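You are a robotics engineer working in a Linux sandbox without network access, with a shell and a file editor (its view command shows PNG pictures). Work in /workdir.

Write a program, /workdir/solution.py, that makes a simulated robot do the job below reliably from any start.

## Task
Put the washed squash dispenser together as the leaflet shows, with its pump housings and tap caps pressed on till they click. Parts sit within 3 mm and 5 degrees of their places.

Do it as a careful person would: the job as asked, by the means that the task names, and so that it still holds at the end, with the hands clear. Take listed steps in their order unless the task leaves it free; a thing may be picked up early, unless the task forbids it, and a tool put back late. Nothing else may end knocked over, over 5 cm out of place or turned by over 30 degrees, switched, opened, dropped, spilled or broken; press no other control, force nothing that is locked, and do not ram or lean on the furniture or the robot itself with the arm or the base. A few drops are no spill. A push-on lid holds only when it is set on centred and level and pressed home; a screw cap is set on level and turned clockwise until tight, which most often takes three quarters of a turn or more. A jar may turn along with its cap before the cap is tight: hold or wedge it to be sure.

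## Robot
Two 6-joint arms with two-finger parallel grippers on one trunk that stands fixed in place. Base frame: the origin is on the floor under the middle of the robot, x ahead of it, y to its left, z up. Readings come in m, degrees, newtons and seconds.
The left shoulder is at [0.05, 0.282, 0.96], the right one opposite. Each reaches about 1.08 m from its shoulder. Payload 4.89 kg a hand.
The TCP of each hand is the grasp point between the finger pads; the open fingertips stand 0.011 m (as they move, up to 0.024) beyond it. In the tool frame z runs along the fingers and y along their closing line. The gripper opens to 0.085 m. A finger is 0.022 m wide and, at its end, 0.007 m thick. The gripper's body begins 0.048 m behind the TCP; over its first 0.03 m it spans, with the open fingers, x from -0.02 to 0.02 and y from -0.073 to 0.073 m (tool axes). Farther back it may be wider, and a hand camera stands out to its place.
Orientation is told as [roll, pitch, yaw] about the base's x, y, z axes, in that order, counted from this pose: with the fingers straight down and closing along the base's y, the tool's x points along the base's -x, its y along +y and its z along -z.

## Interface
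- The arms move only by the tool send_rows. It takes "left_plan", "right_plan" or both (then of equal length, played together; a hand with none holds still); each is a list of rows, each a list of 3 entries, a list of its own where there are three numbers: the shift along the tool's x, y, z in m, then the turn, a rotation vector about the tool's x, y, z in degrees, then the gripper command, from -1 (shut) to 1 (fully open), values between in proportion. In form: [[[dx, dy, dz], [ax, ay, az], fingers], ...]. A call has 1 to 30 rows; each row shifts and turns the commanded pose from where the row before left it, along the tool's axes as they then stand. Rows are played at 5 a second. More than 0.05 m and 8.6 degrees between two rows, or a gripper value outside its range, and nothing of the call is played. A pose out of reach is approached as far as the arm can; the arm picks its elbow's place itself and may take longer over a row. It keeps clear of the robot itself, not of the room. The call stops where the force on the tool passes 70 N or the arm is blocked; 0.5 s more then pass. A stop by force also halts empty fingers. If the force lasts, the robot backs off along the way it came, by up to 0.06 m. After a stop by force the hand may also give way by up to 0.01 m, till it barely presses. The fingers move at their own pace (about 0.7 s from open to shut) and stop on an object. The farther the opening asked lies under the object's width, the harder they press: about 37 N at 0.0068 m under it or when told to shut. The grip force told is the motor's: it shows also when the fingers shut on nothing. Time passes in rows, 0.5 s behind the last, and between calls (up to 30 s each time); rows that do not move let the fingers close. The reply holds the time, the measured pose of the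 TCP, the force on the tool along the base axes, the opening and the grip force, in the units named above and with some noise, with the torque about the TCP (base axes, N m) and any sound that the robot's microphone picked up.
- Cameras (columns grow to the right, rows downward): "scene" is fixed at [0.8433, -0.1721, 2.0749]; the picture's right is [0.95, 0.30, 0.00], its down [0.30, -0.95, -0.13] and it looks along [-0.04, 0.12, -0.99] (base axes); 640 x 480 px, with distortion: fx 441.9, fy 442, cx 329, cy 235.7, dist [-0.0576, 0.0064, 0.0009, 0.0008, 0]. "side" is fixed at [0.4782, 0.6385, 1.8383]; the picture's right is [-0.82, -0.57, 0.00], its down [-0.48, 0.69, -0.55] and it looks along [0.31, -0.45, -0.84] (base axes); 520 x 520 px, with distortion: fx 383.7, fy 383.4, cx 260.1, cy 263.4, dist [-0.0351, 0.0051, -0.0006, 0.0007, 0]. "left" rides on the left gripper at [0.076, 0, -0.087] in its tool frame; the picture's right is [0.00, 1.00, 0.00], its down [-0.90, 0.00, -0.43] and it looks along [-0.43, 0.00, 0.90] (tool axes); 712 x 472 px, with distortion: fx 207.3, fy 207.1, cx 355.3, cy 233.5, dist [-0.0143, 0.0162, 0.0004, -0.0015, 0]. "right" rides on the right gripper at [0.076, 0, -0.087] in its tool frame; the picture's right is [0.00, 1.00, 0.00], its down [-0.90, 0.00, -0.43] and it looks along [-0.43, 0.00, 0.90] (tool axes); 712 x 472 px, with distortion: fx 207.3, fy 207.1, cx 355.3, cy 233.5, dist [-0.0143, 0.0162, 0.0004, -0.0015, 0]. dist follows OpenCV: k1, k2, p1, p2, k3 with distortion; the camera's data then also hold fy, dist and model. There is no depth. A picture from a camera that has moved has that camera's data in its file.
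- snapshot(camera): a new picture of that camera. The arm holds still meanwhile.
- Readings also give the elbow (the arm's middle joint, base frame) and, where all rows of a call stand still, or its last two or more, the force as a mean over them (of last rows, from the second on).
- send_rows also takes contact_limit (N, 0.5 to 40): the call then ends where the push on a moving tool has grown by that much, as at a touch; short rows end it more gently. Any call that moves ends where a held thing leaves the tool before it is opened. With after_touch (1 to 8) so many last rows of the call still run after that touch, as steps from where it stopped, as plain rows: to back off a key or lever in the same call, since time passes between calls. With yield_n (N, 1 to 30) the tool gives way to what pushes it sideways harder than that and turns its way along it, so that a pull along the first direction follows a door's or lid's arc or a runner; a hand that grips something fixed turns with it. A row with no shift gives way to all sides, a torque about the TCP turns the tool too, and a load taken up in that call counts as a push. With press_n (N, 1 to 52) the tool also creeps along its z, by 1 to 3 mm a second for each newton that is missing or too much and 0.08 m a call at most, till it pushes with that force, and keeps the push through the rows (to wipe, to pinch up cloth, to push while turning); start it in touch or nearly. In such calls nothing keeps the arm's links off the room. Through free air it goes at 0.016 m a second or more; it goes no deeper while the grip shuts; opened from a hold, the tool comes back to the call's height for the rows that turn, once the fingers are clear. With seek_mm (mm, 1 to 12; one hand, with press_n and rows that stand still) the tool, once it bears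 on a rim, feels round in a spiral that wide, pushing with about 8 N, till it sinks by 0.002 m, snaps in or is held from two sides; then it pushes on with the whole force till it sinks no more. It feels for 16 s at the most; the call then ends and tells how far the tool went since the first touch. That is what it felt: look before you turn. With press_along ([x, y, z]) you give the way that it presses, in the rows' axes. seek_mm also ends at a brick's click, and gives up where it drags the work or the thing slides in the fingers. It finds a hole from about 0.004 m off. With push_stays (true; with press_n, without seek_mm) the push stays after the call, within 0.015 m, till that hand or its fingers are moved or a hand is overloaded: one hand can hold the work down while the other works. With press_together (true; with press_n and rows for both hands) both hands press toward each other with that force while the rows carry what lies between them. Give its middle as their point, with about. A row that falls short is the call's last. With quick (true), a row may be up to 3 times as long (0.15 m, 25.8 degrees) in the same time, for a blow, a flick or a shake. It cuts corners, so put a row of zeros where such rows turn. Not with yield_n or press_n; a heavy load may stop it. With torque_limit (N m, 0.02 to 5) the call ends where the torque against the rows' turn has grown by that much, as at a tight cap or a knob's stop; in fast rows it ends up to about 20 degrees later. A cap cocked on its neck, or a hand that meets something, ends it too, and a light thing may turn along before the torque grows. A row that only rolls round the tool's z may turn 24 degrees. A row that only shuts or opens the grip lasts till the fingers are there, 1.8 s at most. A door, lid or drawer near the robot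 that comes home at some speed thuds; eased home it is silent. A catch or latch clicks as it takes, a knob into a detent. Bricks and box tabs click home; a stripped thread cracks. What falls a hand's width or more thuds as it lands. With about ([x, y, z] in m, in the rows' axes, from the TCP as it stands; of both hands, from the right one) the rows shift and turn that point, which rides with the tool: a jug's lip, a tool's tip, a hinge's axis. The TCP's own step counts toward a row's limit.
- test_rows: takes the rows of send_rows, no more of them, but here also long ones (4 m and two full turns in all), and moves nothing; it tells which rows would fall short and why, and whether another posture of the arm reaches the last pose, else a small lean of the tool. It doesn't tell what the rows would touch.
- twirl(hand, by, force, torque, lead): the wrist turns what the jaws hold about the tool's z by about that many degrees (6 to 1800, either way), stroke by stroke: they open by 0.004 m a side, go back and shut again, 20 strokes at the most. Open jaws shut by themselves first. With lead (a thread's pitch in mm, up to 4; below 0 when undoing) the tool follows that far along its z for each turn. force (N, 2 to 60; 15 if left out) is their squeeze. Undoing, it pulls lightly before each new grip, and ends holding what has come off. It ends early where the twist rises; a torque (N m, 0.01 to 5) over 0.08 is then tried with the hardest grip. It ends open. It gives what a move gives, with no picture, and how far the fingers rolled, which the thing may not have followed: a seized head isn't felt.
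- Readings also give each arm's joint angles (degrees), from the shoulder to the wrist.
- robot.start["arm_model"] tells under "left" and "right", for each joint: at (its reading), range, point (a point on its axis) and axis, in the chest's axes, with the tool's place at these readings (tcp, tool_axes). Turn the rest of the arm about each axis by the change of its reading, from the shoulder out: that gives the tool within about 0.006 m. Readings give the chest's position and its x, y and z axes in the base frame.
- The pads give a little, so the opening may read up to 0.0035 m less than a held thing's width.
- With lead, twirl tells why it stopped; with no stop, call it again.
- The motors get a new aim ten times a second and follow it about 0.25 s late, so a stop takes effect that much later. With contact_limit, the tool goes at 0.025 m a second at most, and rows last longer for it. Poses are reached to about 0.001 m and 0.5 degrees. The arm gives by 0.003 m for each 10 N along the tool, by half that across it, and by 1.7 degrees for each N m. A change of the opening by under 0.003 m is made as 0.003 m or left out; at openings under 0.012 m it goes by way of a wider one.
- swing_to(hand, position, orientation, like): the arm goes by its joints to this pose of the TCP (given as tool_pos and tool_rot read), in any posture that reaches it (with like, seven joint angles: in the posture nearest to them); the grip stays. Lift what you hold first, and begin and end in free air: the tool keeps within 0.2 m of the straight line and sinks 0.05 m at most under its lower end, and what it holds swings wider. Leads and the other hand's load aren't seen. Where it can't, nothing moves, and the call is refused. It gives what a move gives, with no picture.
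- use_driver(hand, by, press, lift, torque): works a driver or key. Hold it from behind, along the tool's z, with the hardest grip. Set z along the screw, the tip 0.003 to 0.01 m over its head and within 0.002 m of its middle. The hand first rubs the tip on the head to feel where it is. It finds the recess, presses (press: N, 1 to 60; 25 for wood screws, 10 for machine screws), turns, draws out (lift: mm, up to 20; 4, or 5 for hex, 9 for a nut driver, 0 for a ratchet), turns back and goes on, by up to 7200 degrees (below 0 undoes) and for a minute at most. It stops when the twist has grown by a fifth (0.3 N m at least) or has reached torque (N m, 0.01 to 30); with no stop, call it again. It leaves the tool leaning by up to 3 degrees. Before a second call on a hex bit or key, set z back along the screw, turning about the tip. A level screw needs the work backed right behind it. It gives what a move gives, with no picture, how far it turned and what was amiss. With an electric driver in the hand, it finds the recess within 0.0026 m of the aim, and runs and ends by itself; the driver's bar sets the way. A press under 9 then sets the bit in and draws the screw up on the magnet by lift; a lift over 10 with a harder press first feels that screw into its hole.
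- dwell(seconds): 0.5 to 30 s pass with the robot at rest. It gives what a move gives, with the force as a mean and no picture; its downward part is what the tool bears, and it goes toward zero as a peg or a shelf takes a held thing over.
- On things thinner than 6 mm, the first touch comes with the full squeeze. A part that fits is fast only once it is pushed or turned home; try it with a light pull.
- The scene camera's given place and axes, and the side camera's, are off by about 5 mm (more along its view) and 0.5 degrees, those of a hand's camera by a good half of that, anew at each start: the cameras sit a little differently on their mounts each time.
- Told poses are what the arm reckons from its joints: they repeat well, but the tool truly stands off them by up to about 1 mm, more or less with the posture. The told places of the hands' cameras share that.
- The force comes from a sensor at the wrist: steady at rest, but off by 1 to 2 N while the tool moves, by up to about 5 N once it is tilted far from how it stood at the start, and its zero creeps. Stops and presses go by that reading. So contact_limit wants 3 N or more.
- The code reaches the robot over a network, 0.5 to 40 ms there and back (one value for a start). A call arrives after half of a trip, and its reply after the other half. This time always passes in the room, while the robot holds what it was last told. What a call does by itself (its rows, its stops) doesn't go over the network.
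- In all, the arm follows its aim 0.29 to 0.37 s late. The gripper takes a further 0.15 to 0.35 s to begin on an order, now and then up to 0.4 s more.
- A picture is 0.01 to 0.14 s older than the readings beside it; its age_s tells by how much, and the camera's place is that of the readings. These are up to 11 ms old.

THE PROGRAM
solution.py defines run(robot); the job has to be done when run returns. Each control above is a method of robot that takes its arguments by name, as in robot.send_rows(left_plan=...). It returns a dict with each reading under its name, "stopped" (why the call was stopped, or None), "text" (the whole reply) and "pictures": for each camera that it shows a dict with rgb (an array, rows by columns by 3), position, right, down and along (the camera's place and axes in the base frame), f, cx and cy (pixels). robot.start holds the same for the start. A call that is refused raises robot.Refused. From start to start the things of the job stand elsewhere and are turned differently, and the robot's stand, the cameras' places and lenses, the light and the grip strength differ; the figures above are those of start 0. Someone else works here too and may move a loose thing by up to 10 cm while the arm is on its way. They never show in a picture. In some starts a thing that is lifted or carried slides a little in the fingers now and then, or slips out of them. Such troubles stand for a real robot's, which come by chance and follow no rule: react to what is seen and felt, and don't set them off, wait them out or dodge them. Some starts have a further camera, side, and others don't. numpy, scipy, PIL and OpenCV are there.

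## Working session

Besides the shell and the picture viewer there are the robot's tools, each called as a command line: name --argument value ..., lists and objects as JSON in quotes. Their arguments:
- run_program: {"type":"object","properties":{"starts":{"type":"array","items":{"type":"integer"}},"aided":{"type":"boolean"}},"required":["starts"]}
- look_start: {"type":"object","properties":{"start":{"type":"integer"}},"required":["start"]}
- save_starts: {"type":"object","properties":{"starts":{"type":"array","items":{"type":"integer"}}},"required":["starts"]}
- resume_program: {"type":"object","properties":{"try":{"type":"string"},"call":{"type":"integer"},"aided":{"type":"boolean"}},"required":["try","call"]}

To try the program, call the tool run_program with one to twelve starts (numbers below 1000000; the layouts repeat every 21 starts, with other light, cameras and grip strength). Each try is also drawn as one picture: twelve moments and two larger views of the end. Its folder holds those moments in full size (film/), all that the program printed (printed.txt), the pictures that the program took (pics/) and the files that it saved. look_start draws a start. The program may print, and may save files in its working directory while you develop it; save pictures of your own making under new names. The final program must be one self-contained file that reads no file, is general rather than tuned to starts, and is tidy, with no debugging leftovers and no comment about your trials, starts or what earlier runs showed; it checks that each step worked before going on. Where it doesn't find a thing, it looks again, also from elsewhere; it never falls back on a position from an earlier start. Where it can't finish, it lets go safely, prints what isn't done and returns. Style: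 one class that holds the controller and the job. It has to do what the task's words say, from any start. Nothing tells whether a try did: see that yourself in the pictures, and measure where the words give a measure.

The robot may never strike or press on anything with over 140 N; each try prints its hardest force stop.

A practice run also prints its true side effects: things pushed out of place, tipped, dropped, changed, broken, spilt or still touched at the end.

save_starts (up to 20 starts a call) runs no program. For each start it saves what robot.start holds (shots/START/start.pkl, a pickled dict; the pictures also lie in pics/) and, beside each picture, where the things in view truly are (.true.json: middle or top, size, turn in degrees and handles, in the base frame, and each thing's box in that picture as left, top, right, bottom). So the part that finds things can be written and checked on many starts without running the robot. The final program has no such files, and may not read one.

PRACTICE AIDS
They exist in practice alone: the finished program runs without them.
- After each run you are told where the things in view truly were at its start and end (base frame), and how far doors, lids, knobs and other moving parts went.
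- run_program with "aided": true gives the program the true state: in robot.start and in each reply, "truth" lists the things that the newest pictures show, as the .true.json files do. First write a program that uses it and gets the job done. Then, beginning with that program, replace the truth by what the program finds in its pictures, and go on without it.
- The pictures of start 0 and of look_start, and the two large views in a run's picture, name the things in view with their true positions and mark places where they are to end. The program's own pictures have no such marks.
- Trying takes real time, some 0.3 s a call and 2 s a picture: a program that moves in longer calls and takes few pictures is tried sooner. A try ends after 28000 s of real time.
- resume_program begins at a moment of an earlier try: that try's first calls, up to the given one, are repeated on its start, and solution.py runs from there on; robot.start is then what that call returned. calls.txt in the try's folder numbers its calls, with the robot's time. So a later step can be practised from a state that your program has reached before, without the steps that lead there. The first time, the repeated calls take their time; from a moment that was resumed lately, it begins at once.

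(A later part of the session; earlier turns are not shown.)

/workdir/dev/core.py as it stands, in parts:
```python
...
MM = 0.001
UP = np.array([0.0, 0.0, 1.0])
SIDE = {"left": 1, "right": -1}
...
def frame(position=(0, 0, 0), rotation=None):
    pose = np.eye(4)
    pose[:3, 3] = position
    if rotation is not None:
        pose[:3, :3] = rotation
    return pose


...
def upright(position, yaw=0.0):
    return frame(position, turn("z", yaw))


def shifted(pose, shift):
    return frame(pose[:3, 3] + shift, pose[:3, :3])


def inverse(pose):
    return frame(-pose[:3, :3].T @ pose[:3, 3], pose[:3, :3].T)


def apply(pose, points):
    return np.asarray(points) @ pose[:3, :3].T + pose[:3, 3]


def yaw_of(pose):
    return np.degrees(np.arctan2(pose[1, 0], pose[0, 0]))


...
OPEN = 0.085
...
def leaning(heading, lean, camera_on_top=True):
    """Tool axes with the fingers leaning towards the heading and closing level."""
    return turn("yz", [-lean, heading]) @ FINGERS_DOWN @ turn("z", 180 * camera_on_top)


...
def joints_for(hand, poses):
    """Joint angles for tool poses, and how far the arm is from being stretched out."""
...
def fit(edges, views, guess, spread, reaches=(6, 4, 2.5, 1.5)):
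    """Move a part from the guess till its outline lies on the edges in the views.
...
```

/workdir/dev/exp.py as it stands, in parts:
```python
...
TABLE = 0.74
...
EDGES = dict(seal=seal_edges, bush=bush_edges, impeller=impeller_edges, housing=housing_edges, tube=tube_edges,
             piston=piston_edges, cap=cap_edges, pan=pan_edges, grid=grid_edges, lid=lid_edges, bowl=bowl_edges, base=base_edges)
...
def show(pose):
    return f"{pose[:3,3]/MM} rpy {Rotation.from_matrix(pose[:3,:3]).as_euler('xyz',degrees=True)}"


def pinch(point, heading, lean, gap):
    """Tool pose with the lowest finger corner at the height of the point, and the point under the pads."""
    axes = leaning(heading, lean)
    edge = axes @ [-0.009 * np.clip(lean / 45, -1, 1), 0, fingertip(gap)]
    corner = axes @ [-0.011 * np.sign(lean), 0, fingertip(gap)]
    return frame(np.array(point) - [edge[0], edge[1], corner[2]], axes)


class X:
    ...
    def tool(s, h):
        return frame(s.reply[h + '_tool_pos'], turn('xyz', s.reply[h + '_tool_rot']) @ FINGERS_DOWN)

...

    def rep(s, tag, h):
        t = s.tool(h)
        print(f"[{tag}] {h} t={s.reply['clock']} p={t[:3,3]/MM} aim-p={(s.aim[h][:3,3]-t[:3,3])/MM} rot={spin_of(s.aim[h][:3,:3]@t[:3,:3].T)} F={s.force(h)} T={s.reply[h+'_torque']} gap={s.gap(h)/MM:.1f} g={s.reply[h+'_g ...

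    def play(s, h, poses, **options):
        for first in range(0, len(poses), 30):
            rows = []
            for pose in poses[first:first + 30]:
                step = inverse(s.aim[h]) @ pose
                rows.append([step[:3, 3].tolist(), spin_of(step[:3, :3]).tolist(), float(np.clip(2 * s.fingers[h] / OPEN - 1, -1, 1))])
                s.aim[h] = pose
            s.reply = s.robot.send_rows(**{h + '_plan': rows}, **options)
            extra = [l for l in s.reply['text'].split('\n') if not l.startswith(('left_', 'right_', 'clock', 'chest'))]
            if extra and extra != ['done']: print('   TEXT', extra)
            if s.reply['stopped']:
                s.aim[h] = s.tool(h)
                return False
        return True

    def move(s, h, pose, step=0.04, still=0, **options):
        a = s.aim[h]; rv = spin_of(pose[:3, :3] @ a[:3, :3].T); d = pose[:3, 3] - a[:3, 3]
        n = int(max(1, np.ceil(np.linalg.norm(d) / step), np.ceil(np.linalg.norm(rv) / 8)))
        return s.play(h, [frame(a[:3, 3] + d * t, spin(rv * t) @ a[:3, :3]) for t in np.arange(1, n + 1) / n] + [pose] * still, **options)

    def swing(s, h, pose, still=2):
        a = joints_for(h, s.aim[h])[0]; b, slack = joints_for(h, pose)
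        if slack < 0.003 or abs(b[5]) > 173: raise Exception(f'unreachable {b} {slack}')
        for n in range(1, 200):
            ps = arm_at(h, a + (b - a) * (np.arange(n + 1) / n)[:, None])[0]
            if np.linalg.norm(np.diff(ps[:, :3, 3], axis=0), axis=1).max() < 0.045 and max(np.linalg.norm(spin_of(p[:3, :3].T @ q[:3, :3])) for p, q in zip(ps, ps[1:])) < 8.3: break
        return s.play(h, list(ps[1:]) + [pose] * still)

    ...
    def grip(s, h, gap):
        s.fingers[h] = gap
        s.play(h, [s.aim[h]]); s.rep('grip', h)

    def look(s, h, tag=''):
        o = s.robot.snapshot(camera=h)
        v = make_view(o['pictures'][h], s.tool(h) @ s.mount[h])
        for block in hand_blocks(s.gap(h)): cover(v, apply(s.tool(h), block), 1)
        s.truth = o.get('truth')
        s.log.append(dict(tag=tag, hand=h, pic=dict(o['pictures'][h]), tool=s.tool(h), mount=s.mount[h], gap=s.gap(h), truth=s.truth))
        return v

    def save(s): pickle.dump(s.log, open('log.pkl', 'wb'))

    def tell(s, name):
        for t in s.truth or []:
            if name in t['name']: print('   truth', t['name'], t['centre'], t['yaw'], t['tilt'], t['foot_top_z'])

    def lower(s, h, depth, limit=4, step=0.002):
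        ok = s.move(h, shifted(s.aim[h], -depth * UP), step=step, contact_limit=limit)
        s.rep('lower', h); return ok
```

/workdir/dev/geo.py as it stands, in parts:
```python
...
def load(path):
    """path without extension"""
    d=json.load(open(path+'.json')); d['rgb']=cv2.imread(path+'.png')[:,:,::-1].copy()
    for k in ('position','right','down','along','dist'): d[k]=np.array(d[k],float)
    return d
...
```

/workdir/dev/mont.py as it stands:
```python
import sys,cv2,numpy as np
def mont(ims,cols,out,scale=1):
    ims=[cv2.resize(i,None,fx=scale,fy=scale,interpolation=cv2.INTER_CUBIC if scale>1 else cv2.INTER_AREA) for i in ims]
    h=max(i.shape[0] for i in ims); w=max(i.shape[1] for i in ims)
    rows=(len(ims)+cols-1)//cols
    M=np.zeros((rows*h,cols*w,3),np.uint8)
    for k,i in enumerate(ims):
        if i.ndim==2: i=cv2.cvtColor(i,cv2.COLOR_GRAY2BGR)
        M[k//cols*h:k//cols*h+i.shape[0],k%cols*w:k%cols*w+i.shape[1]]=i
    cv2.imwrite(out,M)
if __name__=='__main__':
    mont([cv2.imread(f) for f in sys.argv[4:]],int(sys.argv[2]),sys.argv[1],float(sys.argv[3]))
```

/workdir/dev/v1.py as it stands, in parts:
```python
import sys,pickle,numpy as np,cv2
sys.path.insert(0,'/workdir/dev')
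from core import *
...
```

View /tmp/m.png

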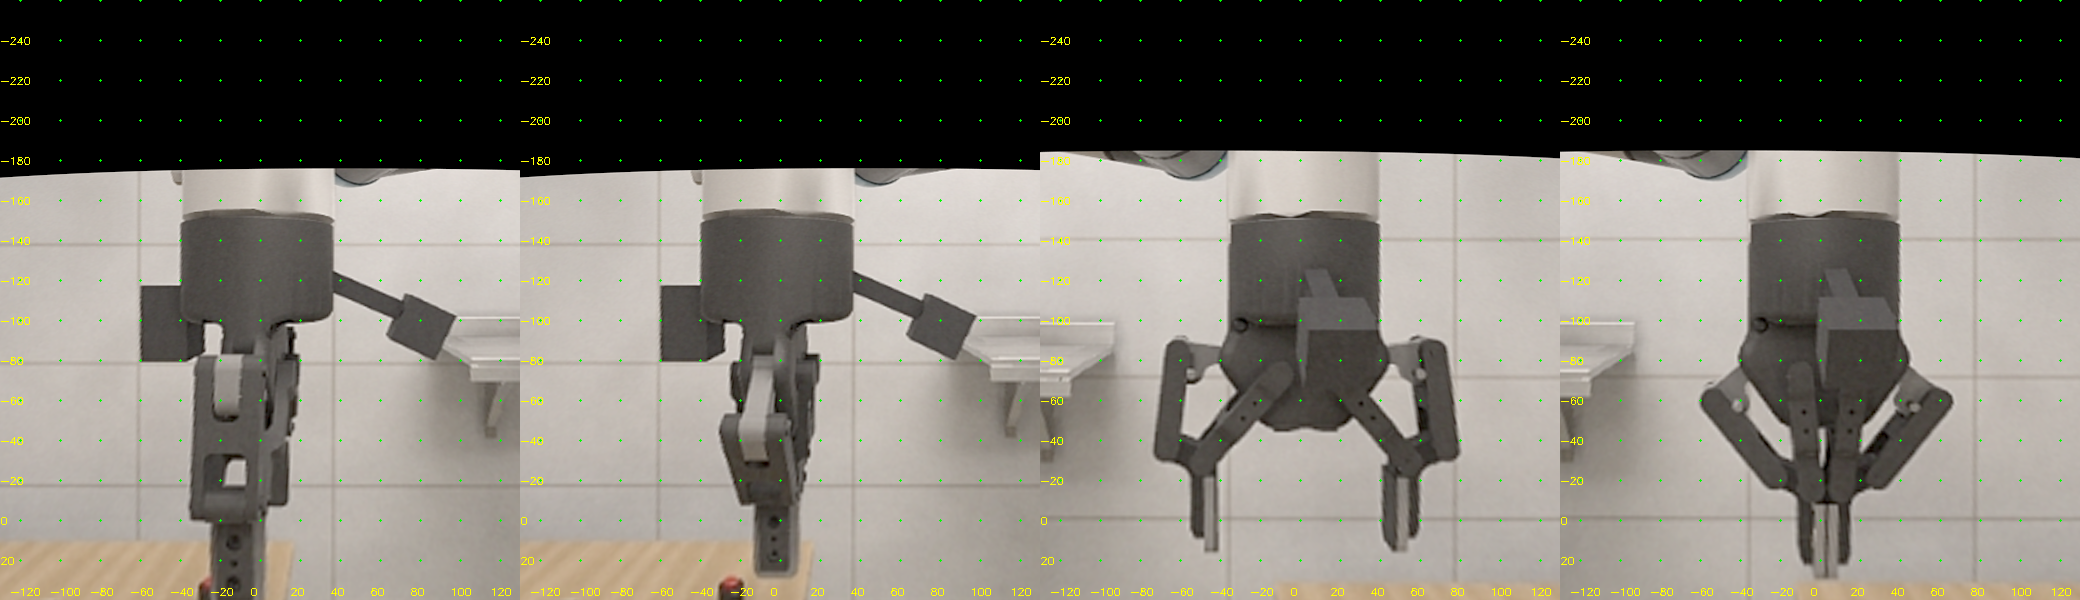

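```bash
cd /workdir
sed -i "s/if not l.startswith(('left_', 'right_', 'clock', 'chest'))/if not l.startswith(('left', 'right', 'clock', 'chest'))/" dev/exp.py
cat >> dev/exp.py <<'E'

    def fetch(s, h, kind, guess, local, width, lean, heading, rel=False, shut=0.0, spread=(3, 3, 1, .01, .01, .01), margin=20, lift=60):
        local = np.array(local) * MM; width *= MM
        print('==== fetch', kind)
        if not rel: guess = upright(guess[:3, 3], heading)
        grasp = lambda p: pinch(apply(p, local), yaw_of(p) + heading if rel else heading, lean, width)
        s.fingers[h] = OPEN
        g = grasp(guess)
        s.swing(h, shifted(g, [0, 0, 0.13]), 0)
        back = -np.r_[g[:2, 0], 0] / np.linalg.norm(g[:2, 0]); side = g[:3, 1]
        views = []
        for d in (0.05 * UP + 0.035 * side + 0.02 * back, 0.05 * UP - 0.035 * side + 0.02 * back):
            s.move(h, shifted(g, d), still=3); views.append(s.look(h, kind + ' table'))
        f = fit(EDGES[kind], views, guess, spread, (10, 6, 4, 2.5, 1.5)); print('table fit', show(f.pose), round(f.score, 2), f.count, f.doubt); s.tell(kind)
        g = grasp(f.pose)
        s.fingers[h] = min(OPEN, width + margin * MM)
        s.move(h, shifted(g, 0.04 * UP), still=2)
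        s.lower(h, 0.04, 5, 0.005)
        s.grip(h, shut * MM)
        s.held = inverse(s.tool(h)) @ f.pose
        s.look(h, kind + ' gripped')
        s.move(h, shifted(s.aim[h], lift * MM * UP), step=0.015, still=3); s.rep('lifted', h)
        s.in_hand(h, kind, [s.look(h, kind + ' lifted')])

    def in_hand(s, h, kind, views):
        f = fit(EDGES[kind], views, s.tool(h) @ s.held, [2, 2, 1, .5, 1, 2 if kind in ('pan', 'grid', 'lid', 'bowl') else .01], (5, 3, 2, 1.5))
        print('in hand', kind, 'change', show(inverse(s.tool(h) @ s.held) @ f.pose), round(f.score, 2), f.count, f.doubt); s.tell(kind)
        s.held = inverse(s.tool(h)) @ f.pose

    def carry(s, h, kind, local, heading=None, above=50, edges=base_edges):
        """Bring the held part over its place; returns the tool pose with the part at its place."""
        def goal():
            t = s.base @ upright(np.array(local) * MM, 0 if heading is None else heading - yaw_of(s.base))
            return t @ inverse(s.held)
        g = goal()
        high = max(s.aim[h][2, 3], g[2, 3] + above * MM + 0.02)
        s.move(h, shifted(s.aim[h], (high - s.aim[h][2, 3]) * UP))
        s.swing(h, shifted(g, (high - g[2, 3]) * UP), 0)
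        back = -np.r_[g[:2, 0], 0] / np.linalg.norm(g[:2, 0]); side = g[:3, 1]
        views = []
        for d in (0.03 * side + 0.045 * back, -0.03 * side + 0.045 * back):
            s.move(h, shifted(g, d + above * MM * UP), still=3); views.append(s.look(h, kind + ' over'))
        s.in_hand(h, kind, views[-1:])
        f = fit(edges, views, s.base, [2, 2, 1.5, .01, .01, 1], (6, 4, 2.5, 1.5)); print('base fit', show(f.pose), round(f.score, 2), f.count, f.doubt)
        s.base = f.pose
        g = goal()
        s.move(h, shifted(g, above * MM * UP), still=3)
        s.in_hand(h, kind, [s.look(h, kind + ' above')])
        return goal()

    def where(s, h):
        print('   part in base frame', show(inverse(s.base) @ s.tool(h) @ s.held))

    def put(s, h, kind, g, start, beyond=3, limit=4):
        s.move(h, shifted(g, start * MM * UP), step=0.01, still=3); s.rep('start', h); s.where(h)
        s.look(h, kind + ' start')
        s.lower(h, (start + beyond) * MM, limit); s.where(h)
        s.look(h, kind + ' down'); s.tell(kind)

    def release(s, h, kind, gap):
        s.grip(h, gap * MM)
        s.move(h, shifted(s.aim[h], 0.06 * UP), step=0.02, still=3)
        s.look(h, kind + ' released'); s.tell(kind)
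E
cat > dev/e2.py <<'E'
def run(robot):
    x = X(robot)
    x.base = upright([0.9507, 0.0008, TABLE], 0)
    try:
        h = 'left'
        x.fetch(h, 'pan', upright([0.697, 0.001, TABLE], 1), (0, 103.5, 8), 3, 40, 0, rel=True, spread=(3, 3, 1, .01, .01, 2), margin=24)
        g = x.carry(h, 'pan', (-129, 0, 10), above=30)
        x.put(h, 'pan', g, 12)
        x.release(h, 'pan', 25)
        x.fetch(h, 'grid', upright([0.697, 0.286, TABLE], 2), (0, 0, 19), 13, 45, 0, rel=True, spread=(3, 3, 1, .01, .01, 2))
        g = x.carry(h, 'grid', (-129, 0, 12), above=40)
        x.put(h, 'grid', g, 28)
        x.release(h, 'grid', 30)
        x.fetch(h, 'seal', upright([0.784, 0.336, TABLE]), (0, 0, 2), 58, 40, -15, shut=55)
        g = x.carry(h, 'seal', (0, 63, 133.5), heading=-40, above=55)
        x.put(h, 'seal', g, 35)
        x.release(h, 'seal', 70)
    finally:
        x.save()
E
cat dev/core.py dev/exp.py dev/e2.py > solution.py; python3 -c "
from solution import *
for h,p,hd,l in [('left',[.697,.105,.75],1,40),('left',[.82,.105,.76],0,40),('left',[.697,.286,.76],2,45),('left',[.82,0,.77],0,45),('left',[.784,.336,.742],-15,40),('left',[.95,.063,.88],-40,40)]:
    print(joints_for(h,pinch(p,hd,l,.01)))
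"
```

```text
(array([-20.35,  46.21, 108.52,  38.01,  13.53, 163.33]), np.float64(0.3390293608011936))
(array([-16.42,  52.9 ,  88.84,  38.83,  10.47, 167.28]), np.float64(0.2330157644029417))
(array([ -0.8 ,  43.82, 122.62,  44.97,   1.98, 178.02]), np.float64(0.42369837875958427))
(array([-25.2 ,  57.92,  79.05,  42.14,  17.52, 161.6 ]), np.float64(0.18646609962318894))
(array([   9.52,   46.9 ,  109.  ,   37.36,  -15.47, -160.74]), np.float64(0.3418026535025474))
(array([  -8.59,   56.43,   57.98,   35.61,  -19.57, -154.93]), np.float64(0.10219835114174114))
```

```bash
cd /workdir; python3 - <<'E'
s=open('dev/e2.py').read()
s=s.replace("        x.fetch(h, 'grid'","        x.move(h, shifted(x.aim[h], [0, 0, .15])); x.swing(h, frame([0.55, 0.65, 1.1], leaning(0, 40))); h = 'right'\n        x.fetch(h, 'grid'")
s=s.replace("        x.fetch(h, 'seal'","        x.move(h, shifted(x.aim[h], [0, 0, .15])); x.swing(h, frame([0.65, -0.35, 1.15], leaning(15, 40))); h = 'left'\n        x.fetch(h, 'seal'")
open('dev/e2.py','w').write(s)
E
sed -i 's/abs(b\[5\]) > 173/abs(b[5]) > 170/' dev/exp.py
cat dev/core.py dev/exp.py dev/e2.py > solution.py; python3 -c "
from solution import *
for h,p,hd,l in [('right',[.697,.286,.76],2,45),('right',[.82,0,.77],0,45),('left',[.55,.65,1.1],0,40),('right',[.65,-.35,1.15],15,40)]:
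    print(joints_for(h,pinch(p,hd,l,.01)))
"
```

```text
(array([  47.72,   71.37,   48.76,   34.92,  -30.41, -144.05]), np.float64(0.07271554221513787))
(array([  25.2 ,   57.92,   79.05,   42.14,  -17.52, -161.6 ]), np.float64(0.18646609962318894))
(array([  54.98,  -12.56,  118.4 ,   25.71,  -31.76, -132.45]), np.float64(0.39771272688841147))
(array([-14.48,  -7.39, 109.05,  36.15,  18.44, 156.59]), np.float64(0.34211944106978376))
```

run_program --starts '[0]' --aided true

```text
start 0: the program ran to its end; ended at 126 s after 84 calls; force stops 0; side effects: none; picture: runs/007_start0/film.png
truly, at the start (base frame, m): drip pan middle [0.697, 0.001, 0.751], turned -89.0 degrees; drip grid middle [0.697, 0.286, 0.755], turned -88.0 degrees; bowl seal middle [0.74, 0.447, 0.745], turned 0.0 degrees; pump bush middle [0.749, -0.093, 0.747], turned -74.0 degrees; impeller middle [0.78, -0.327, 0.746], turned -125.0 degrees; spray tube middle [0.69, -0.357, 0.777], turned -67.0 degrees; dispenser bowl middle [0.983, 0.233, 0.808], turned -81.0 degrees; tap piston middle [0.655, -0.233, 0.762], turned -1.0 degrees; bowl lid middle [0.95, 0.413, 0.755], turned -146.0 degrees; bowl seal middle [0.784, 0.336, 0.745], turned 158.0 degrees; pump bush middle [0.779, -0.394, 0.747], turned -89.0 degrees; impeller middle [0.79, -0.464, 0.746], turned 54.0 degrees; spray tube middle [0.71, -0.403, 0.777], turned -67.0 degrees; dispenser bowl middle [0.951, -0.269, 0.808], turned -81.0 degrees; tap piston middle [0.709, -0.463, 0.762], turned -37.0 degrees; bowl lid middle [0.986, -0.453, 0.755], turned -76.0 degrees
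truly, at the end (base frame, m): drip pan middle [0.675, -0.039, 0.751], turned -89.0 degrees; drip grid middle [0.821, -0.001, 0.767], turned -90.0 degrees; bowl seal middle [0.74, 0.447, 0.745], turned 0.0 degrees; pump bush middle [0.749, -0.093, 0.747], turned -74.0 degrees; impeller middle [0.78, -0.327, 0.746], turned -125.0 degrees; spray tube middle [0.69, -0.357, 0.777], turned -67.0 degrees; dispenser bowl middle [0.983, 0.233, 0.808], turned -81.0 degrees; tap piston middle [0.655, -0.233, 0.762], turned -1.0 degrees; bowl lid middle [0.95, 0.413, 0.755], turned -146.0 degrees; bowl seal middle [0.783, 0.335, 0.745], turned 159.0 degrees; pump bush middle [0.779, -0.394, 0.747], turned -89.0 degrees; impeller middle [0.79, -0.464, 0.746], turned 54.0 degrees; spray tube middle [0.71, -0.403, 0.777], turned -67.0 degrees; dispenser bowl middle [0.951, -0.269, 0.808], turned -81.0 degrees; tap piston middle [0.709, -0.463, 0.762], turned -37.0 degrees; bowl lid middle [0.986, -0.453, 0.755], turned -76.0 degrees
4, -0.06] gap=30.4 g=0.0
   truth drip grid [0.821, -0.001, 0.767] -90.0 0 [0.752, 0.783]
==== fetch seal
table fit [784.46 337.3  738.72] rpy [  0.   0. -15.] 0.95 229 [0.1  0.1  0.32 0.01 0.01 0.01]
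   truth bowl seal [0.74, 0.447, 0.745] 0.0 0 [0.74, 0.75]
   truth bowl seal [0.784, 0.336, 0.745] 158.0 0 [0.74, 0.75]
[lower] left t=102.3 p=[778.6 339.4 762.6] aim-p=[-0.31 -0.44  0.11] rot=[-0.05  0.12 -0.06] F=[-3.2  2.9 -1.1] T=[-0.27, -0.45, -0.17] gap=78.1 g=0.0
[grip] left t=103.5 p=[778.6 339.4 762.6] aim-p=[-0.31 -0.44  0.11] rot=[-0.05  0.12 -0.06] F=[-3.5  2.7 -0.7] T=[-0.24, -0.46, -0.15] gap=55.5 g=0.7
[lifted] left t=105.6 p=[778.2 339.4 822.8] aim-p=[ 0.09 -0.44 -0.09] rot=[-0.05  0.12 -0.06] F=[-3.6  3.2 -1.9] T=[-0.35, -0.58, -0.23] gap=55.2 g=0.0
in hand seal change [0.1  0.25 0.02] rpy [-0.  0. -0.] 0.0 0 [1.92 1.51 1.   0.5  1.   0.01]
   truth bowl seal [0.74, 0.447, 0.745] 0.0 0 [0.74, 0.75]
   truth bowl seal [0.783, 0.335, 0.745] 159.0 0 [0.74, 0.75]
in hand seal change [-0.08  0.32 -0.01] rpy [-0. -0.  0.] 0.01 1 [0.98 1.55 0.99 0.5  1.   0.01]
   truth bowl seal [0.74, 0.447, 0.745] 0.0 0 [0.74, 0.75]
   truth bowl seal [0.783, 0.335, 0.745] 159.0 0 [0.74, 0.75]
base fit [951.5    0.8  739.14] rpy [-0.   -0.    0.13] 0.94 326 [0.1  0.12 0.15 0.01 0.01 0.07]
in hand seal change [-0.8   3.07 -0.14] rpy [0.01 0.01 0.  ] 0.08 8 [1.15 0.48 1.   0.5  1.   0.01]
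   truth bowl seal [0.74, 0.447, 0.745] 0.0 0 [0.74, 0.75]
   truth bowl seal [0.783, 0.335, 0.745] 159.0 0 [0.74, 0.75]
[start] left t=118.2 p=[946.   66.6 932.1] aim-p=[-0.81 -1.69 -0.45] rot=[-0.01  0.12 -0.26] F=[-3.7  2.7 -1. ] T=[-0.27, -0.48, 0.01] gap=55.2 g=0.2
   part in base frame [  0.87  64.72 168.96] rpy [  0.09  -0.09 -39.87]
   TEXT ["stopped in row 20 (left hand): the force on the tool changed by as much as was asked; the commanded pose now lies on the row's line, as far along as the tool got"]
[lower] left t=123.0 p=[946.9  65.5 896.6] aim-p=[0. 0. 0.] rot=[0. 0. 0.] F=[-3.6  2.   0.2] T=[-0.26, -0.51, 0.07] gap=55.2 g=0.1
   part in base frame [  1.77  63.56 133.47] rpy [  0.01  -0.19 -39.93]
   truth bowl seal [0.74, 0.447, 0.745] 0.0 0 [0.74, 0.75]
   truth bowl seal [0.783, 0.335, 0.745] 159.0 0 [0.74, 0.75]
[grip] left t=124.3 p=[946.8  65.5 896.5] aim-p=[0.1 0.  0.1] rot=[0. 0. 0.] F=[-3.3  2.4 -0.9] T=[-0.24, -0.44, 0.0] gap=70.1 g=0.2
   truth bowl seal [0.74, 0.447, 0.745] 0.0 0 [0.74, 0.75]
   truth bowl seal [0.783, 0.335, 0.745] 159.0 0 [0.74, 0.75]
```

```bash
cd /workdir; grep -v "^mount\|^ \[" runs/007_start0/printed.txt | cut -c1-210 | head -48; cat > dev/vl.py <<'E'
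"""python3 dev/vl.py RUN cols scale idx... : crops of logged pictures"""
import sys,pickle,glob,numpy as np,cv2
sys.path.insert(0,'/workdir/dev')
from mont import mont
log=pickle.load(open(glob.glob(f'/workdir/runs/{sys.argv[1]}*/log.pkl')[0],'rb'))
if len(sys.argv)==2:
    print(' | '.join(f"{i}:{k['tag']}" for i,k in enumerate(log))); sys.exit()
ims=[]
for i in map(int,sys.argv[4:]):
    k=log[i]; im=np.array(k['pic']['rgb'])[20:400,146:566,::-1][::-1,::-1][::-1,::-1].copy()
    im=(255*(im/255.)**0.75).astype(np.uint8)
    cv2.putText(im,f"{i} {k['tag']}",(3,12),0,0.4,(0,255,255),1); ims.append(im)
mont(ims,int(sys.argv[2]),'/tmp/m.png',float(sys.argv[3]))
E
python3 dev/vl.py 007; python3 dev/vl.py 007 4 1.1 0 2 3 6 10 12 16 19 20 22 23 24
```

```text
==== fetch pan
table fit [690.62  -5.05 740.72] rpy [-0.   -0.    1.17] 0.16 28 [0.51 1.23 0.86 0.01 0.01 0.54]
   truth drip pan [0.675, -0.039, 0.751] -89.0 0 [0.74, 0.762]
[lower] left t=12.9 p=[678.7  98.4 774.2] aim-p=[ 0.28 -0.16  0.26] rot=[-0.07 -0.2  -0.2 ] F=[-3.1  3.3 -0.8] T=[-0.33, -0.42, -0.32] gap=26.7 g=0.1
[grip] left t=14.2 p=[678.7  98.4 774.2] aim-p=[ 0.28 -0.16  0.26] rot=[-0.07 -0.2  -0.2 ] F=[-3.   3.2 -0.7] T=[-0.32, -0.4, -0.32] gap=0.0 g=29.6
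[lifted] left t=16.5 p=[678.3  98.6 834.6] aim-p=[ 0.68 -0.36 -0.14] rot=[-0.07 -0.2  -0.2 ] F=[-2.9  3.3 -1.3] T=[-0.32, -0.45, -0.34] gap=0.0 g=29.9
in hand pan change [-2.01  0.01  0.1 ] rpy [-0.   -0.14 -0.35] 0.31 18 [0.36 2.   0.99 0.5  0.99 0.27]
   truth drip pan [0.675, -0.039, 0.751] -89.0 0 [0.74, 0.762]
in hand pan change [-0.3  -0.33 -0.  ] rpy [ 0.01 -0.02 -0.18] 0.03 2 [1.07 1.05 0.99 0.5  0.99 1.45]
   truth drip pan [0.675, -0.039, 0.751] -89.0 0 [0.74, 0.762]
base fit [950.91   0.98 739.75] rpy [-0.    0.    0.08] 1.0 87 [0.13 0.36 0.2  0.01 0.01 0.12]
in hand pan change [-2.88 -0.   -1.68] rpy [-0.01 -0.22  0.03] 0.86 48 [0.28 2.   0.39 0.4  0.99 0.14]
   truth drip pan [0.675, -0.039, 0.751] -89.0 0 [0.74, 0.762]
[start] left t=25.6 p=[816.3 104.9 796.5] aim-p=[ 0.16 -0.18  0.35] rot=[ 0.08 -0.12 -0.02] F=[-2.6  3.2 -1.4] T=[-0.33, -0.43, -0.29] gap=0.0 g=29.8
   part in base frame [-129.2     0.13   21.79] rpy [-0.08  0.12  0.02]
   TEXT ["stopped in row 8 (left hand): the force on the tool changed by as much as was asked; the commanded pose now lies on the row's line, as far along as the tool got"]
[lower] left t=28.2 p=[816.3 104.7 783.9] aim-p=[0. 0. 0.] rot=[0. 0. 0.] F=[-3.5  3.  -0.2] T=[-0.29, -0.5, -0.26] gap=0.0 g=30.4
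   part in base frame [-129.2    -0.07    9.19] rpy [-0.08  0.12  0.02]
   truth drip pan [0.675, -0.039, 0.751] -89.0 0 [0.74, 0.762]
[grip] left t=29.6 p=[816.2 104.7 783.8] aim-p=[0.1 0.  0.1] rot=[0. 0. 0.] F=[-3.6  2.7 -0.7] T=[-0.26, -0.45, -0.25] gap=24.8 g=0.1
   truth drip pan [0.675, -0.039, 0.751] -89.0 0 [0.74, 0.762]
==== fetch grid
table fit [697.62 286.07 740.25] rpy [-0.  -0.   2.2] 1.0 157 [0.13 0.17 0.27 0.01 0.01 0.13]
   truth drip grid [0.697, 0.286, 0.755] -88.0 0 [0.74, 0.771]
[lower] right t=57.5 p=[685.9 285.6 785.1] aim-p=[ 0.77  0.05 -0.76] rot=[-0.14 -0.01  0.16] F=[1.3 0.3 1.6] T=[-0.02, 0.36, 0.0] gap=33.2 g=0.0
[grip] right t=58.8 p=[685.9 285.6 785.1] aim-p=[ 0.77  0.05 -0.76] rot=[-0.14 -0.01  0.16] F=[1.7 0.3 1.7] T=[-0.02, 0.39, -0.02] gap=13.9 g=36.8
[lifted] right t=60.8 p=[686.  285.6 845. ] aim-p=[ 0.67  0.05 -0.66] rot=[-0.14 -0.1   0.16] F=[1.1 0.5 0.1] T=[-0.04, 0.33, -0.05] gap=13.9 g=37.2
in hand grid change [-0.23 -0.1   0.46] rpy [-0.07 -0.27 -0.06] 0.96 64 [0.2  0.44 0.2  0.45 0.68 0.19]
   truth drip grid [0.697, 0.286, 0.815] -88.0 0 [0.8, 0.831]
in hand grid change [ 0.11  0.08 -0.04] rpy [-0.06 -0.03  0.01] 0.9 60 [0.19 0.44 0.21 0.46 0.69 0.19]
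   truth drip grid [0.776, 0.031, 0.808] -90.0 0 [0.792, 0.823]
base fit [950.34   0.05 740.35] rpy [-0.    0.    0.04] 0.69 74 [0.34 0.19 0.07 0.01 0.01 0.12]
in hand grid change [-0.11  0.11 -0.02] rpy [-0.05  0.05 -0.05] 0.93 62 [0.2  0.44 0.21 0.46 0.71 0.19]
   truth drip grid [0.82, -0.001, 0.808] -90.0 0 [0.792, 0.823]
[start] right t=70.7 p=[809.5  -0.7 825.9] aim-p=[ 0.55  0.38 -1.04] rot=[ 0.11 -0.05 -0.13] F=[1.3 0.4 0.4] T=[-0.03, 0.37, -0.04] gap=13.9 g=36.7
   part in base frame [-129.59   -0.44   41.03] rpy [-0.11  0.05  0.13]
   TEXT ["stopped in row 16 (right hand): the force on the tool changed by as much as was asked; the commanded pose now lies on the row's line, as far along as the tool got"]
[lower] right t=74.8 p=[809.7  -0.2 797. ] aim-p=[0. 0. 0.] rot=[0. 0. 0.] F=[1.1 1.2 2. ] T=[-0.18, 0.29, -0.1] gap=13.9 g=36.7
   part in base frame [-129.23    0.01   12.17] rpy [-0.18 -0.15  0.16]
   truth drip grid [0.821, -0.001, 0.768] -90.0 0 [0.752, 0.783]
[grip] right t=76.1 p=[809.8  -0.3 797. ] aim-p=[-0.1  0.1  0. ] rot=[-0.  -0.1 -0. ] F=[1.5 0.8 1.7] T=[-0.07, 0.4, -0.06] gap=30.4 g=0.0
   truth drip grid [0.821, -0.001, 0.767] -90.0 0 [0.752, 0.783]
==== fetch seal
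table fit [784.46 337.3  738.72] rpy [  0.   0. -15.] 0.95 229 [0.1  0.1  0.32 0.01 0.01 0.01]
   truth bowl seal [0.74, 0.447, 0.745] 0.0 0 [0.74, 0.75]
   truth bowl seal [0.784, 0.336, 0.745] 158.0 0 [0.74, 0.75]
[lower] left t=102.3 p=[778.6 339.4 762.6] aim-p=[-0.31 -0.44  0.11] rot=[-0.05  0.12 -0.06] F=[-3.2  2.9 -1.1] T=[-0.27, -0.45, -0.17] gap=78.1 g=0.0
[grip] left t=103.5 p=[778.6 339.4 762.6] aim-p=[-0.31 -0.44  0.11] rot=[-0.05  0.12 -0.06] F=[-3.5  2.7 -0.7] T=[-0.24, -0.46, -0.15] gap=55.5 g=0.7
0:pan table | 1:pan table | 2:pan gripped | 3:pan lifted | 4:pan over | 5:pan over | 6:pan above | 7:pan start | 8:pan down | 9:pan released | 10:grid table | 11:grid table | 12:grid gripped | 13:grid lifted | 14:grid over | 15:grid over | 16:grid above | 17:grid start | 18:grid down | 19:grid released | 20:seal table | 21:seal table | 22:seal gripped | 23:seal lifted | 24:seal over | 25:seal over | 26:seal above | 27:seal start | 28:seal down | 29:seal released
```

View /tmp/m.png

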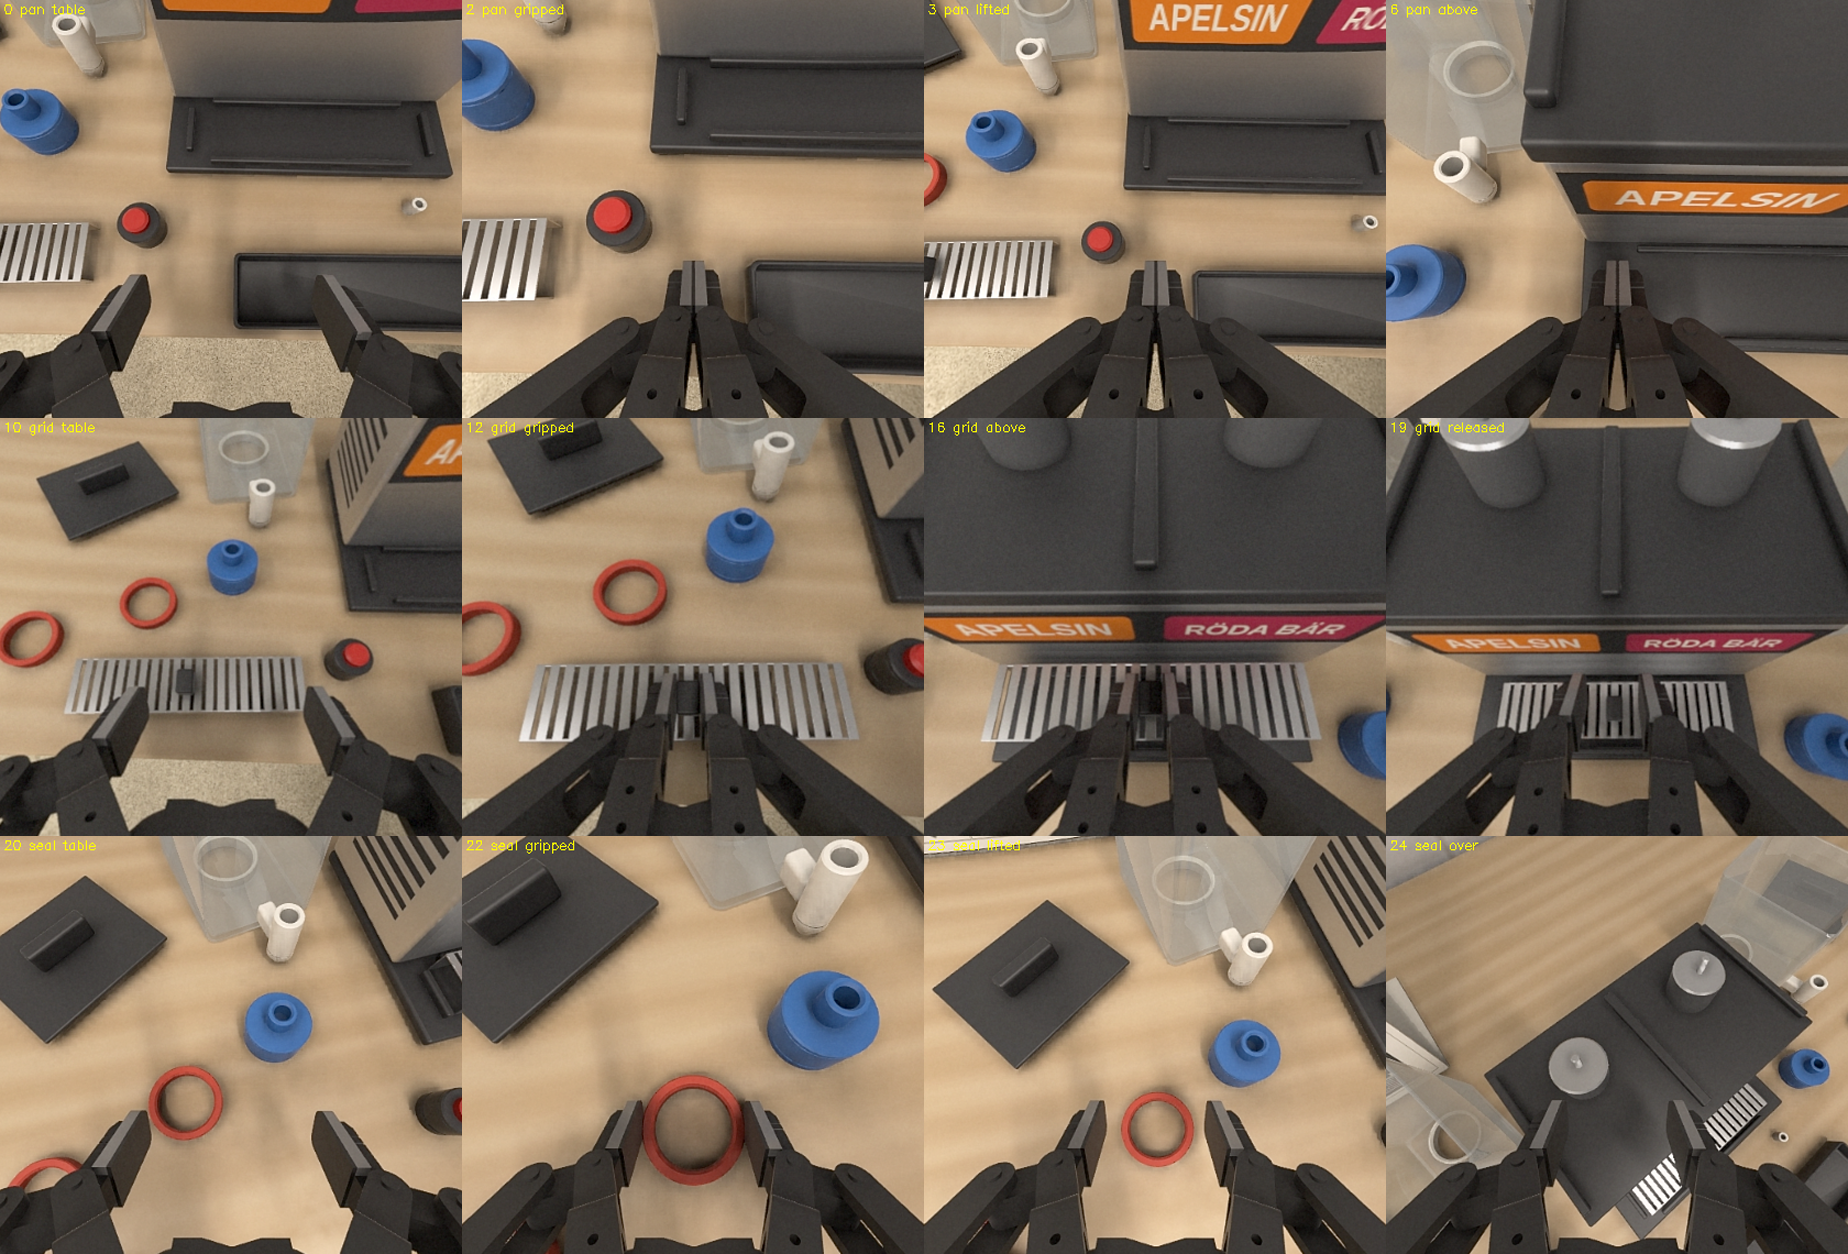

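```bash
cd /workdir; python3 - <<'E'
s=open('dev/exp.py').read()
s=s.replace("""        s.swing(h, shifted(g, [0, 0, 0.13]), 0)
""","""        s.swing(h, shifted(g, [0, 0, 0.13]), 0)
        s.look(h, kind + ' high')
        near = [t for t in s.truth if kind in t['name'] and np.hypot(*(t['centre'][:2] - guess[:2, 3])) < 0.11]
        if near and kind != 'bowl':
            t = min(near, key=lambda t: np.hypot(*(t['centre'][:2] - guess[:2, 3])))
            guess = upright([*t['centre'][:2], t['foot_top_z'][0]], yaw_of(guess)); g = grasp(guess)
""")
s=s.replace("if name in t['name']: print","if name in t['name'].split()[-1]: print")
s=s.replace("extra != ['done']: print('   TEXT', extra)","extra != ['done']: print('   TEXT', [e[:150].replace('the force on the tool changed by as much as was asked','touch').split('; the commanded')[0] for e in extra])")
s=s.replace("""    def rep(s, tag, h):""","""    def park(s, h):
        s.move(h, shifted(s.aim[h], [0, 0, max(0, 1.05 - s.aim[h][2, 3])])); s.swing(h, frame([0.62, 0.42 * SIDE[h], 1.15], leaning(-10 * SIDE[h], 40)))

    def rep(s, tag, h):""")
open('dev/exp.py','w').write(s)
E
cat > dev/e2.py <<'E'
def run(robot):
    x = X(robot)
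    x.base = upright([0.9507, 0.0008, TABLE], 0)
    try:
        h = 'left'
        x.fetch(h, 'pan', upright([0.697, 0.001, TABLE], 1), (0, 103.5, 8), 3, 40, 0, rel=True, spread=(3, 3, 1, .01, .01, 2), margin=24)
        g = x.carry(h, 'pan', (-129, 0, 10), above=30)
        x.put(h, 'pan', g, 12)
        x.release(h, 'pan', 25)
        x.park(h); h = 'right'
        x.fetch(h, 'grid', upright([0.697, 0.286, TABLE], 2), (0, 0, 19), 13, 45, 0, rel=True, spread=(3, 3, 1, .01, .01, 2))
        g = x.carry(h, 'grid', (-129, 0, 12), above=40)
        x.put(h, 'grid', g, 28)
        x.release(h, 'grid', 30)
        x.park(h); h = 'left'
        x.fetch(h, 'seal', upright([0.784, 0.336, TABLE]), (0, 25.5, 4), 6, 40, -15, margin=16)
        g = x.carry(h, 'seal', (0, 63, 133.5), heading=-40, above=55)
        x.put(h, 'seal', g, 35, -20)
        x.release(h, 'seal', 14)
        x.fetch(h, 'seal', upright([0.74, 0.447, TABLE]), (0, 0, 2), 52, 40, -10, shut=50, margin=26)
        g = x.carry(h, 'seal', (0, -63, 133.5), heading=-40, above=55)
        x.put(h, 'seal', g, 35)
        x.release(h, 'seal', 70)
    finally:
        x.save()
E
cat dev/core.py dev/exp.py dev/e2.py > solution.py
```

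```text
(no output)
```

run_program --starts '[0]' --aided true

```text
start 0: the program ran to its end; ended at 152 s after 114 calls; force stops 0; side effects: none; picture: runs/008_start0/film.png
truly, at the start (base frame, m): drip pan middle [0.697, 0.001, 0.751], turned -89.0 degrees; drip grid middle [0.697, 0.286, 0.755], turned -88.0 degrees; bowl seal middle [0.74, 0.447, 0.745], turned 0.0 degrees; pump bush middle [0.749, -0.093, 0.747], turned -74.0 degrees; impeller middle [0.78, -0.327, 0.746], turned -125.0 degrees; spray tube middle [0.69, -0.357, 0.777], turned -67.0 degrees; dispenser bowl middle [0.983, 0.233, 0.808], turned -81.0 degrees; tap piston middle [0.655, -0.233, 0.762], turned -1.0 degrees; bowl lid middle [0.95, 0.413, 0.755], turned -146.0 degrees; bowl seal middle [0.784, 0.336, 0.745], turned 158.0 degrees; pump bush middle [0.779, -0.394, 0.747], turned -89.0 degrees; impeller middle [0.79, -0.464, 0.746], turned 54.0 degrees; spray tube middle [0.71, -0.403, 0.777], turned -67.0 degrees; dispenser bowl middle [0.951, -0.269, 0.808], turned -81.0 degrees; tap piston middle [0.709, -0.463, 0.762], turned -37.0 degrees; bowl lid middle [0.986, -0.453, 0.755], turned -76.0 degrees
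truly, at the end (base frame, m): drip pan middle [0.825, -0.001, 0.767], turned -90.0 degrees; drip grid middle [0.799, 0.0, 0.775], turned -90.0 degrees; bowl seal middle [0.739, 0.448, 0.745], turned 4.0 degrees; pump bush middle [0.749, -0.093, 0.747], turned -74.0 degrees; impeller middle [0.78, -0.327, 0.746], turned -125.0 degrees; spray tube middle [0.69, -0.357, 0.777], turned -67.0 degrees; dispenser bowl middle [0.983, 0.233, 0.808], turned -81.0 degrees; tap piston middle [0.655, -0.233, 0.762], turned -1.0 degrees; bowl lid middle [0.95, 0.413, 0.755], turned -146.0 degrees; bowl seal middle [0.95, 0.063, 0.904], turned 126.0 degrees; pump bush middle [0.779, -0.394, 0.747], turned -89.0 degrees; impeller middle [0.79, -0.464, 0.746], turned 54.0 degrees; spray tube middle [0.71, -0.403, 0.777], turned -67.0 degrees; dispenser bowl middle [0.951, -0.269, 0.808], turned -81.0 degrees; tap piston middle [0.709, -0.463, 0.762], turned -37.0 degrees; bowl lid middle [0.986, -0.453, 0.755], turned -76.0 degrees
0 p=[962.4  86.9 929.9] aim-p=[ 0.  -0.1 -0.1] rot=[0. 0. 0.] F=[-3.4  3.5 -0.3] T=[-0.34, -0.39, -0.06] gap=13.9 g=0.1
   truth bowl seal [0.74, 0.447, 0.745] 0.0 0 [0.74, 0.75]
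   truth bowl seal [0.95, 0.063, 0.904] 126.0 4 [0.897, 0.911]
==== fetch seal
table fit [740.75 448.02 738.59] rpy [  0.   0. -10.] 0.98 232 [0.1  0.1  0.32 0.01 0.01 0.01]
   truth bowl seal [0.74, 0.447, 0.745] 0.0 0 [0.74, 0.75]
   truth bowl seal [0.95, 0.063, 0.904] 126.0 4 [0.897, 0.911]
[lower] left t=128.5 p=[731.9 447.7 762.4] aim-p=[1.77 1.57 1.14] rot=[ 0.38 -0.07  0.02] F=[-3.   3.6 -1. ] T=[-0.36, -0.43, -0.28] gap=78.4 g=0.0
[grip] left t=129.8 p=[731.9 447.7 762.8] aim-p=[1.77 1.57 0.74] rot=[ 0.3  -0.05  0.06] F=[-3.2  4.   0.7] T=[-0.35, -0.43, -0.29] gap=50.8 g=1.1
[lifted] left t=131.9 p=[731.9 447.8 822. ] aim-p=[1.77 1.47 1.54] rot=[ 0.38 -0.07  0.02] F=[-3.3  3.7 -2. ] T=[-0.39, -0.56, -0.3] gap=50.5 g=0.0
in hand seal change [0. 0. 0.] rpy [0. 0. 0.] 0.0 0 [2.   2.   1.   0.5  1.   0.01]
   truth bowl seal [0.739, 0.448, 0.745] 4.0 0 [0.74, 0.75]
   truth bowl seal [0.95, 0.063, 0.904] 126.0 4 [0.897, 0.911]
in hand seal change [ 0.02  0.29 -0.01] rpy [-0. -0.  0.] 0.01 1 [1.22 1.77 0.99 0.5  1.   0.01]
   truth bowl seal [0.739, 0.448, 0.745] 4.0 0 [0.74, 0.75]
   truth bowl seal [0.95, 0.063, 0.904] 126.0 4 [0.897, 0.911]
base fit [951.3    0.79 739.21] rpy [-0.   -0.    0.06] 0.93 230 [0.12 0.09 0.15 0.01 0.01 0.09]
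in hand seal change [0. 0. 0.] rpy [0. 0. 0.] 0.0 0 [2.   2.   1.   0.5  1.   0.01]
   truth bowl seal [0.739, 0.448, 0.745] 4.0 0 [0.74, 0.75]
   truth bowl seal [0.95, 0.063, 0.904] 126.0 4 [0.897, 0.911]
[start] left t=144.2 p=[943.2 -58.3 931.9] aim-p=[0.13 0.03 0.03] rot=[ 0.12 -0.1  -0.27] F=[-3.6  2.9 -0.8] T=[-0.3, -0.49, -0.01] gap=50.5 g=0.1
   part in base frame [ -0.16 -63.04 168.47] rpy [ -0.15  -0.   -39.79]
   TEXT ['stopped in row 20 (left hand): touch']
[lower] left t=149.0 p=[943.9 -59.6 897.5] aim-p=[0. 0. 0.] rot=[0. 0. 0.] F=[-3.   3.2 -0.4] T=[-0.35, -0.49, -0.07] gap=50.5 g=0.0
   part in base frame [  0.56 -64.32 134.07] rpy [ -0.08  -0.   -39.82]
   truth bowl seal [0.739, 0.448, 0.745] 4.0 0 [0.74, 0.75]
   truth bowl seal [0.95, 0.063, 0.904] 126.0 4 [0.897, 0.911]
[grip] left t=150.3 p=[943.9 -59.6 897.5] aim-p=[0. 0. 0.] rot=[0. 0. 0.] F=[-3.2  3.1 -1.3] T=[-0.36, -0.46, -0.04] gap=70.4 g=0.0
   truth bowl seal [0.739, 0.448, 0.745] 4.0 0 [0.74, 0.75]
   truth bowl seal [0.95, 0.063, 0.904] 126.0 4 [0.897, 0.911]
```

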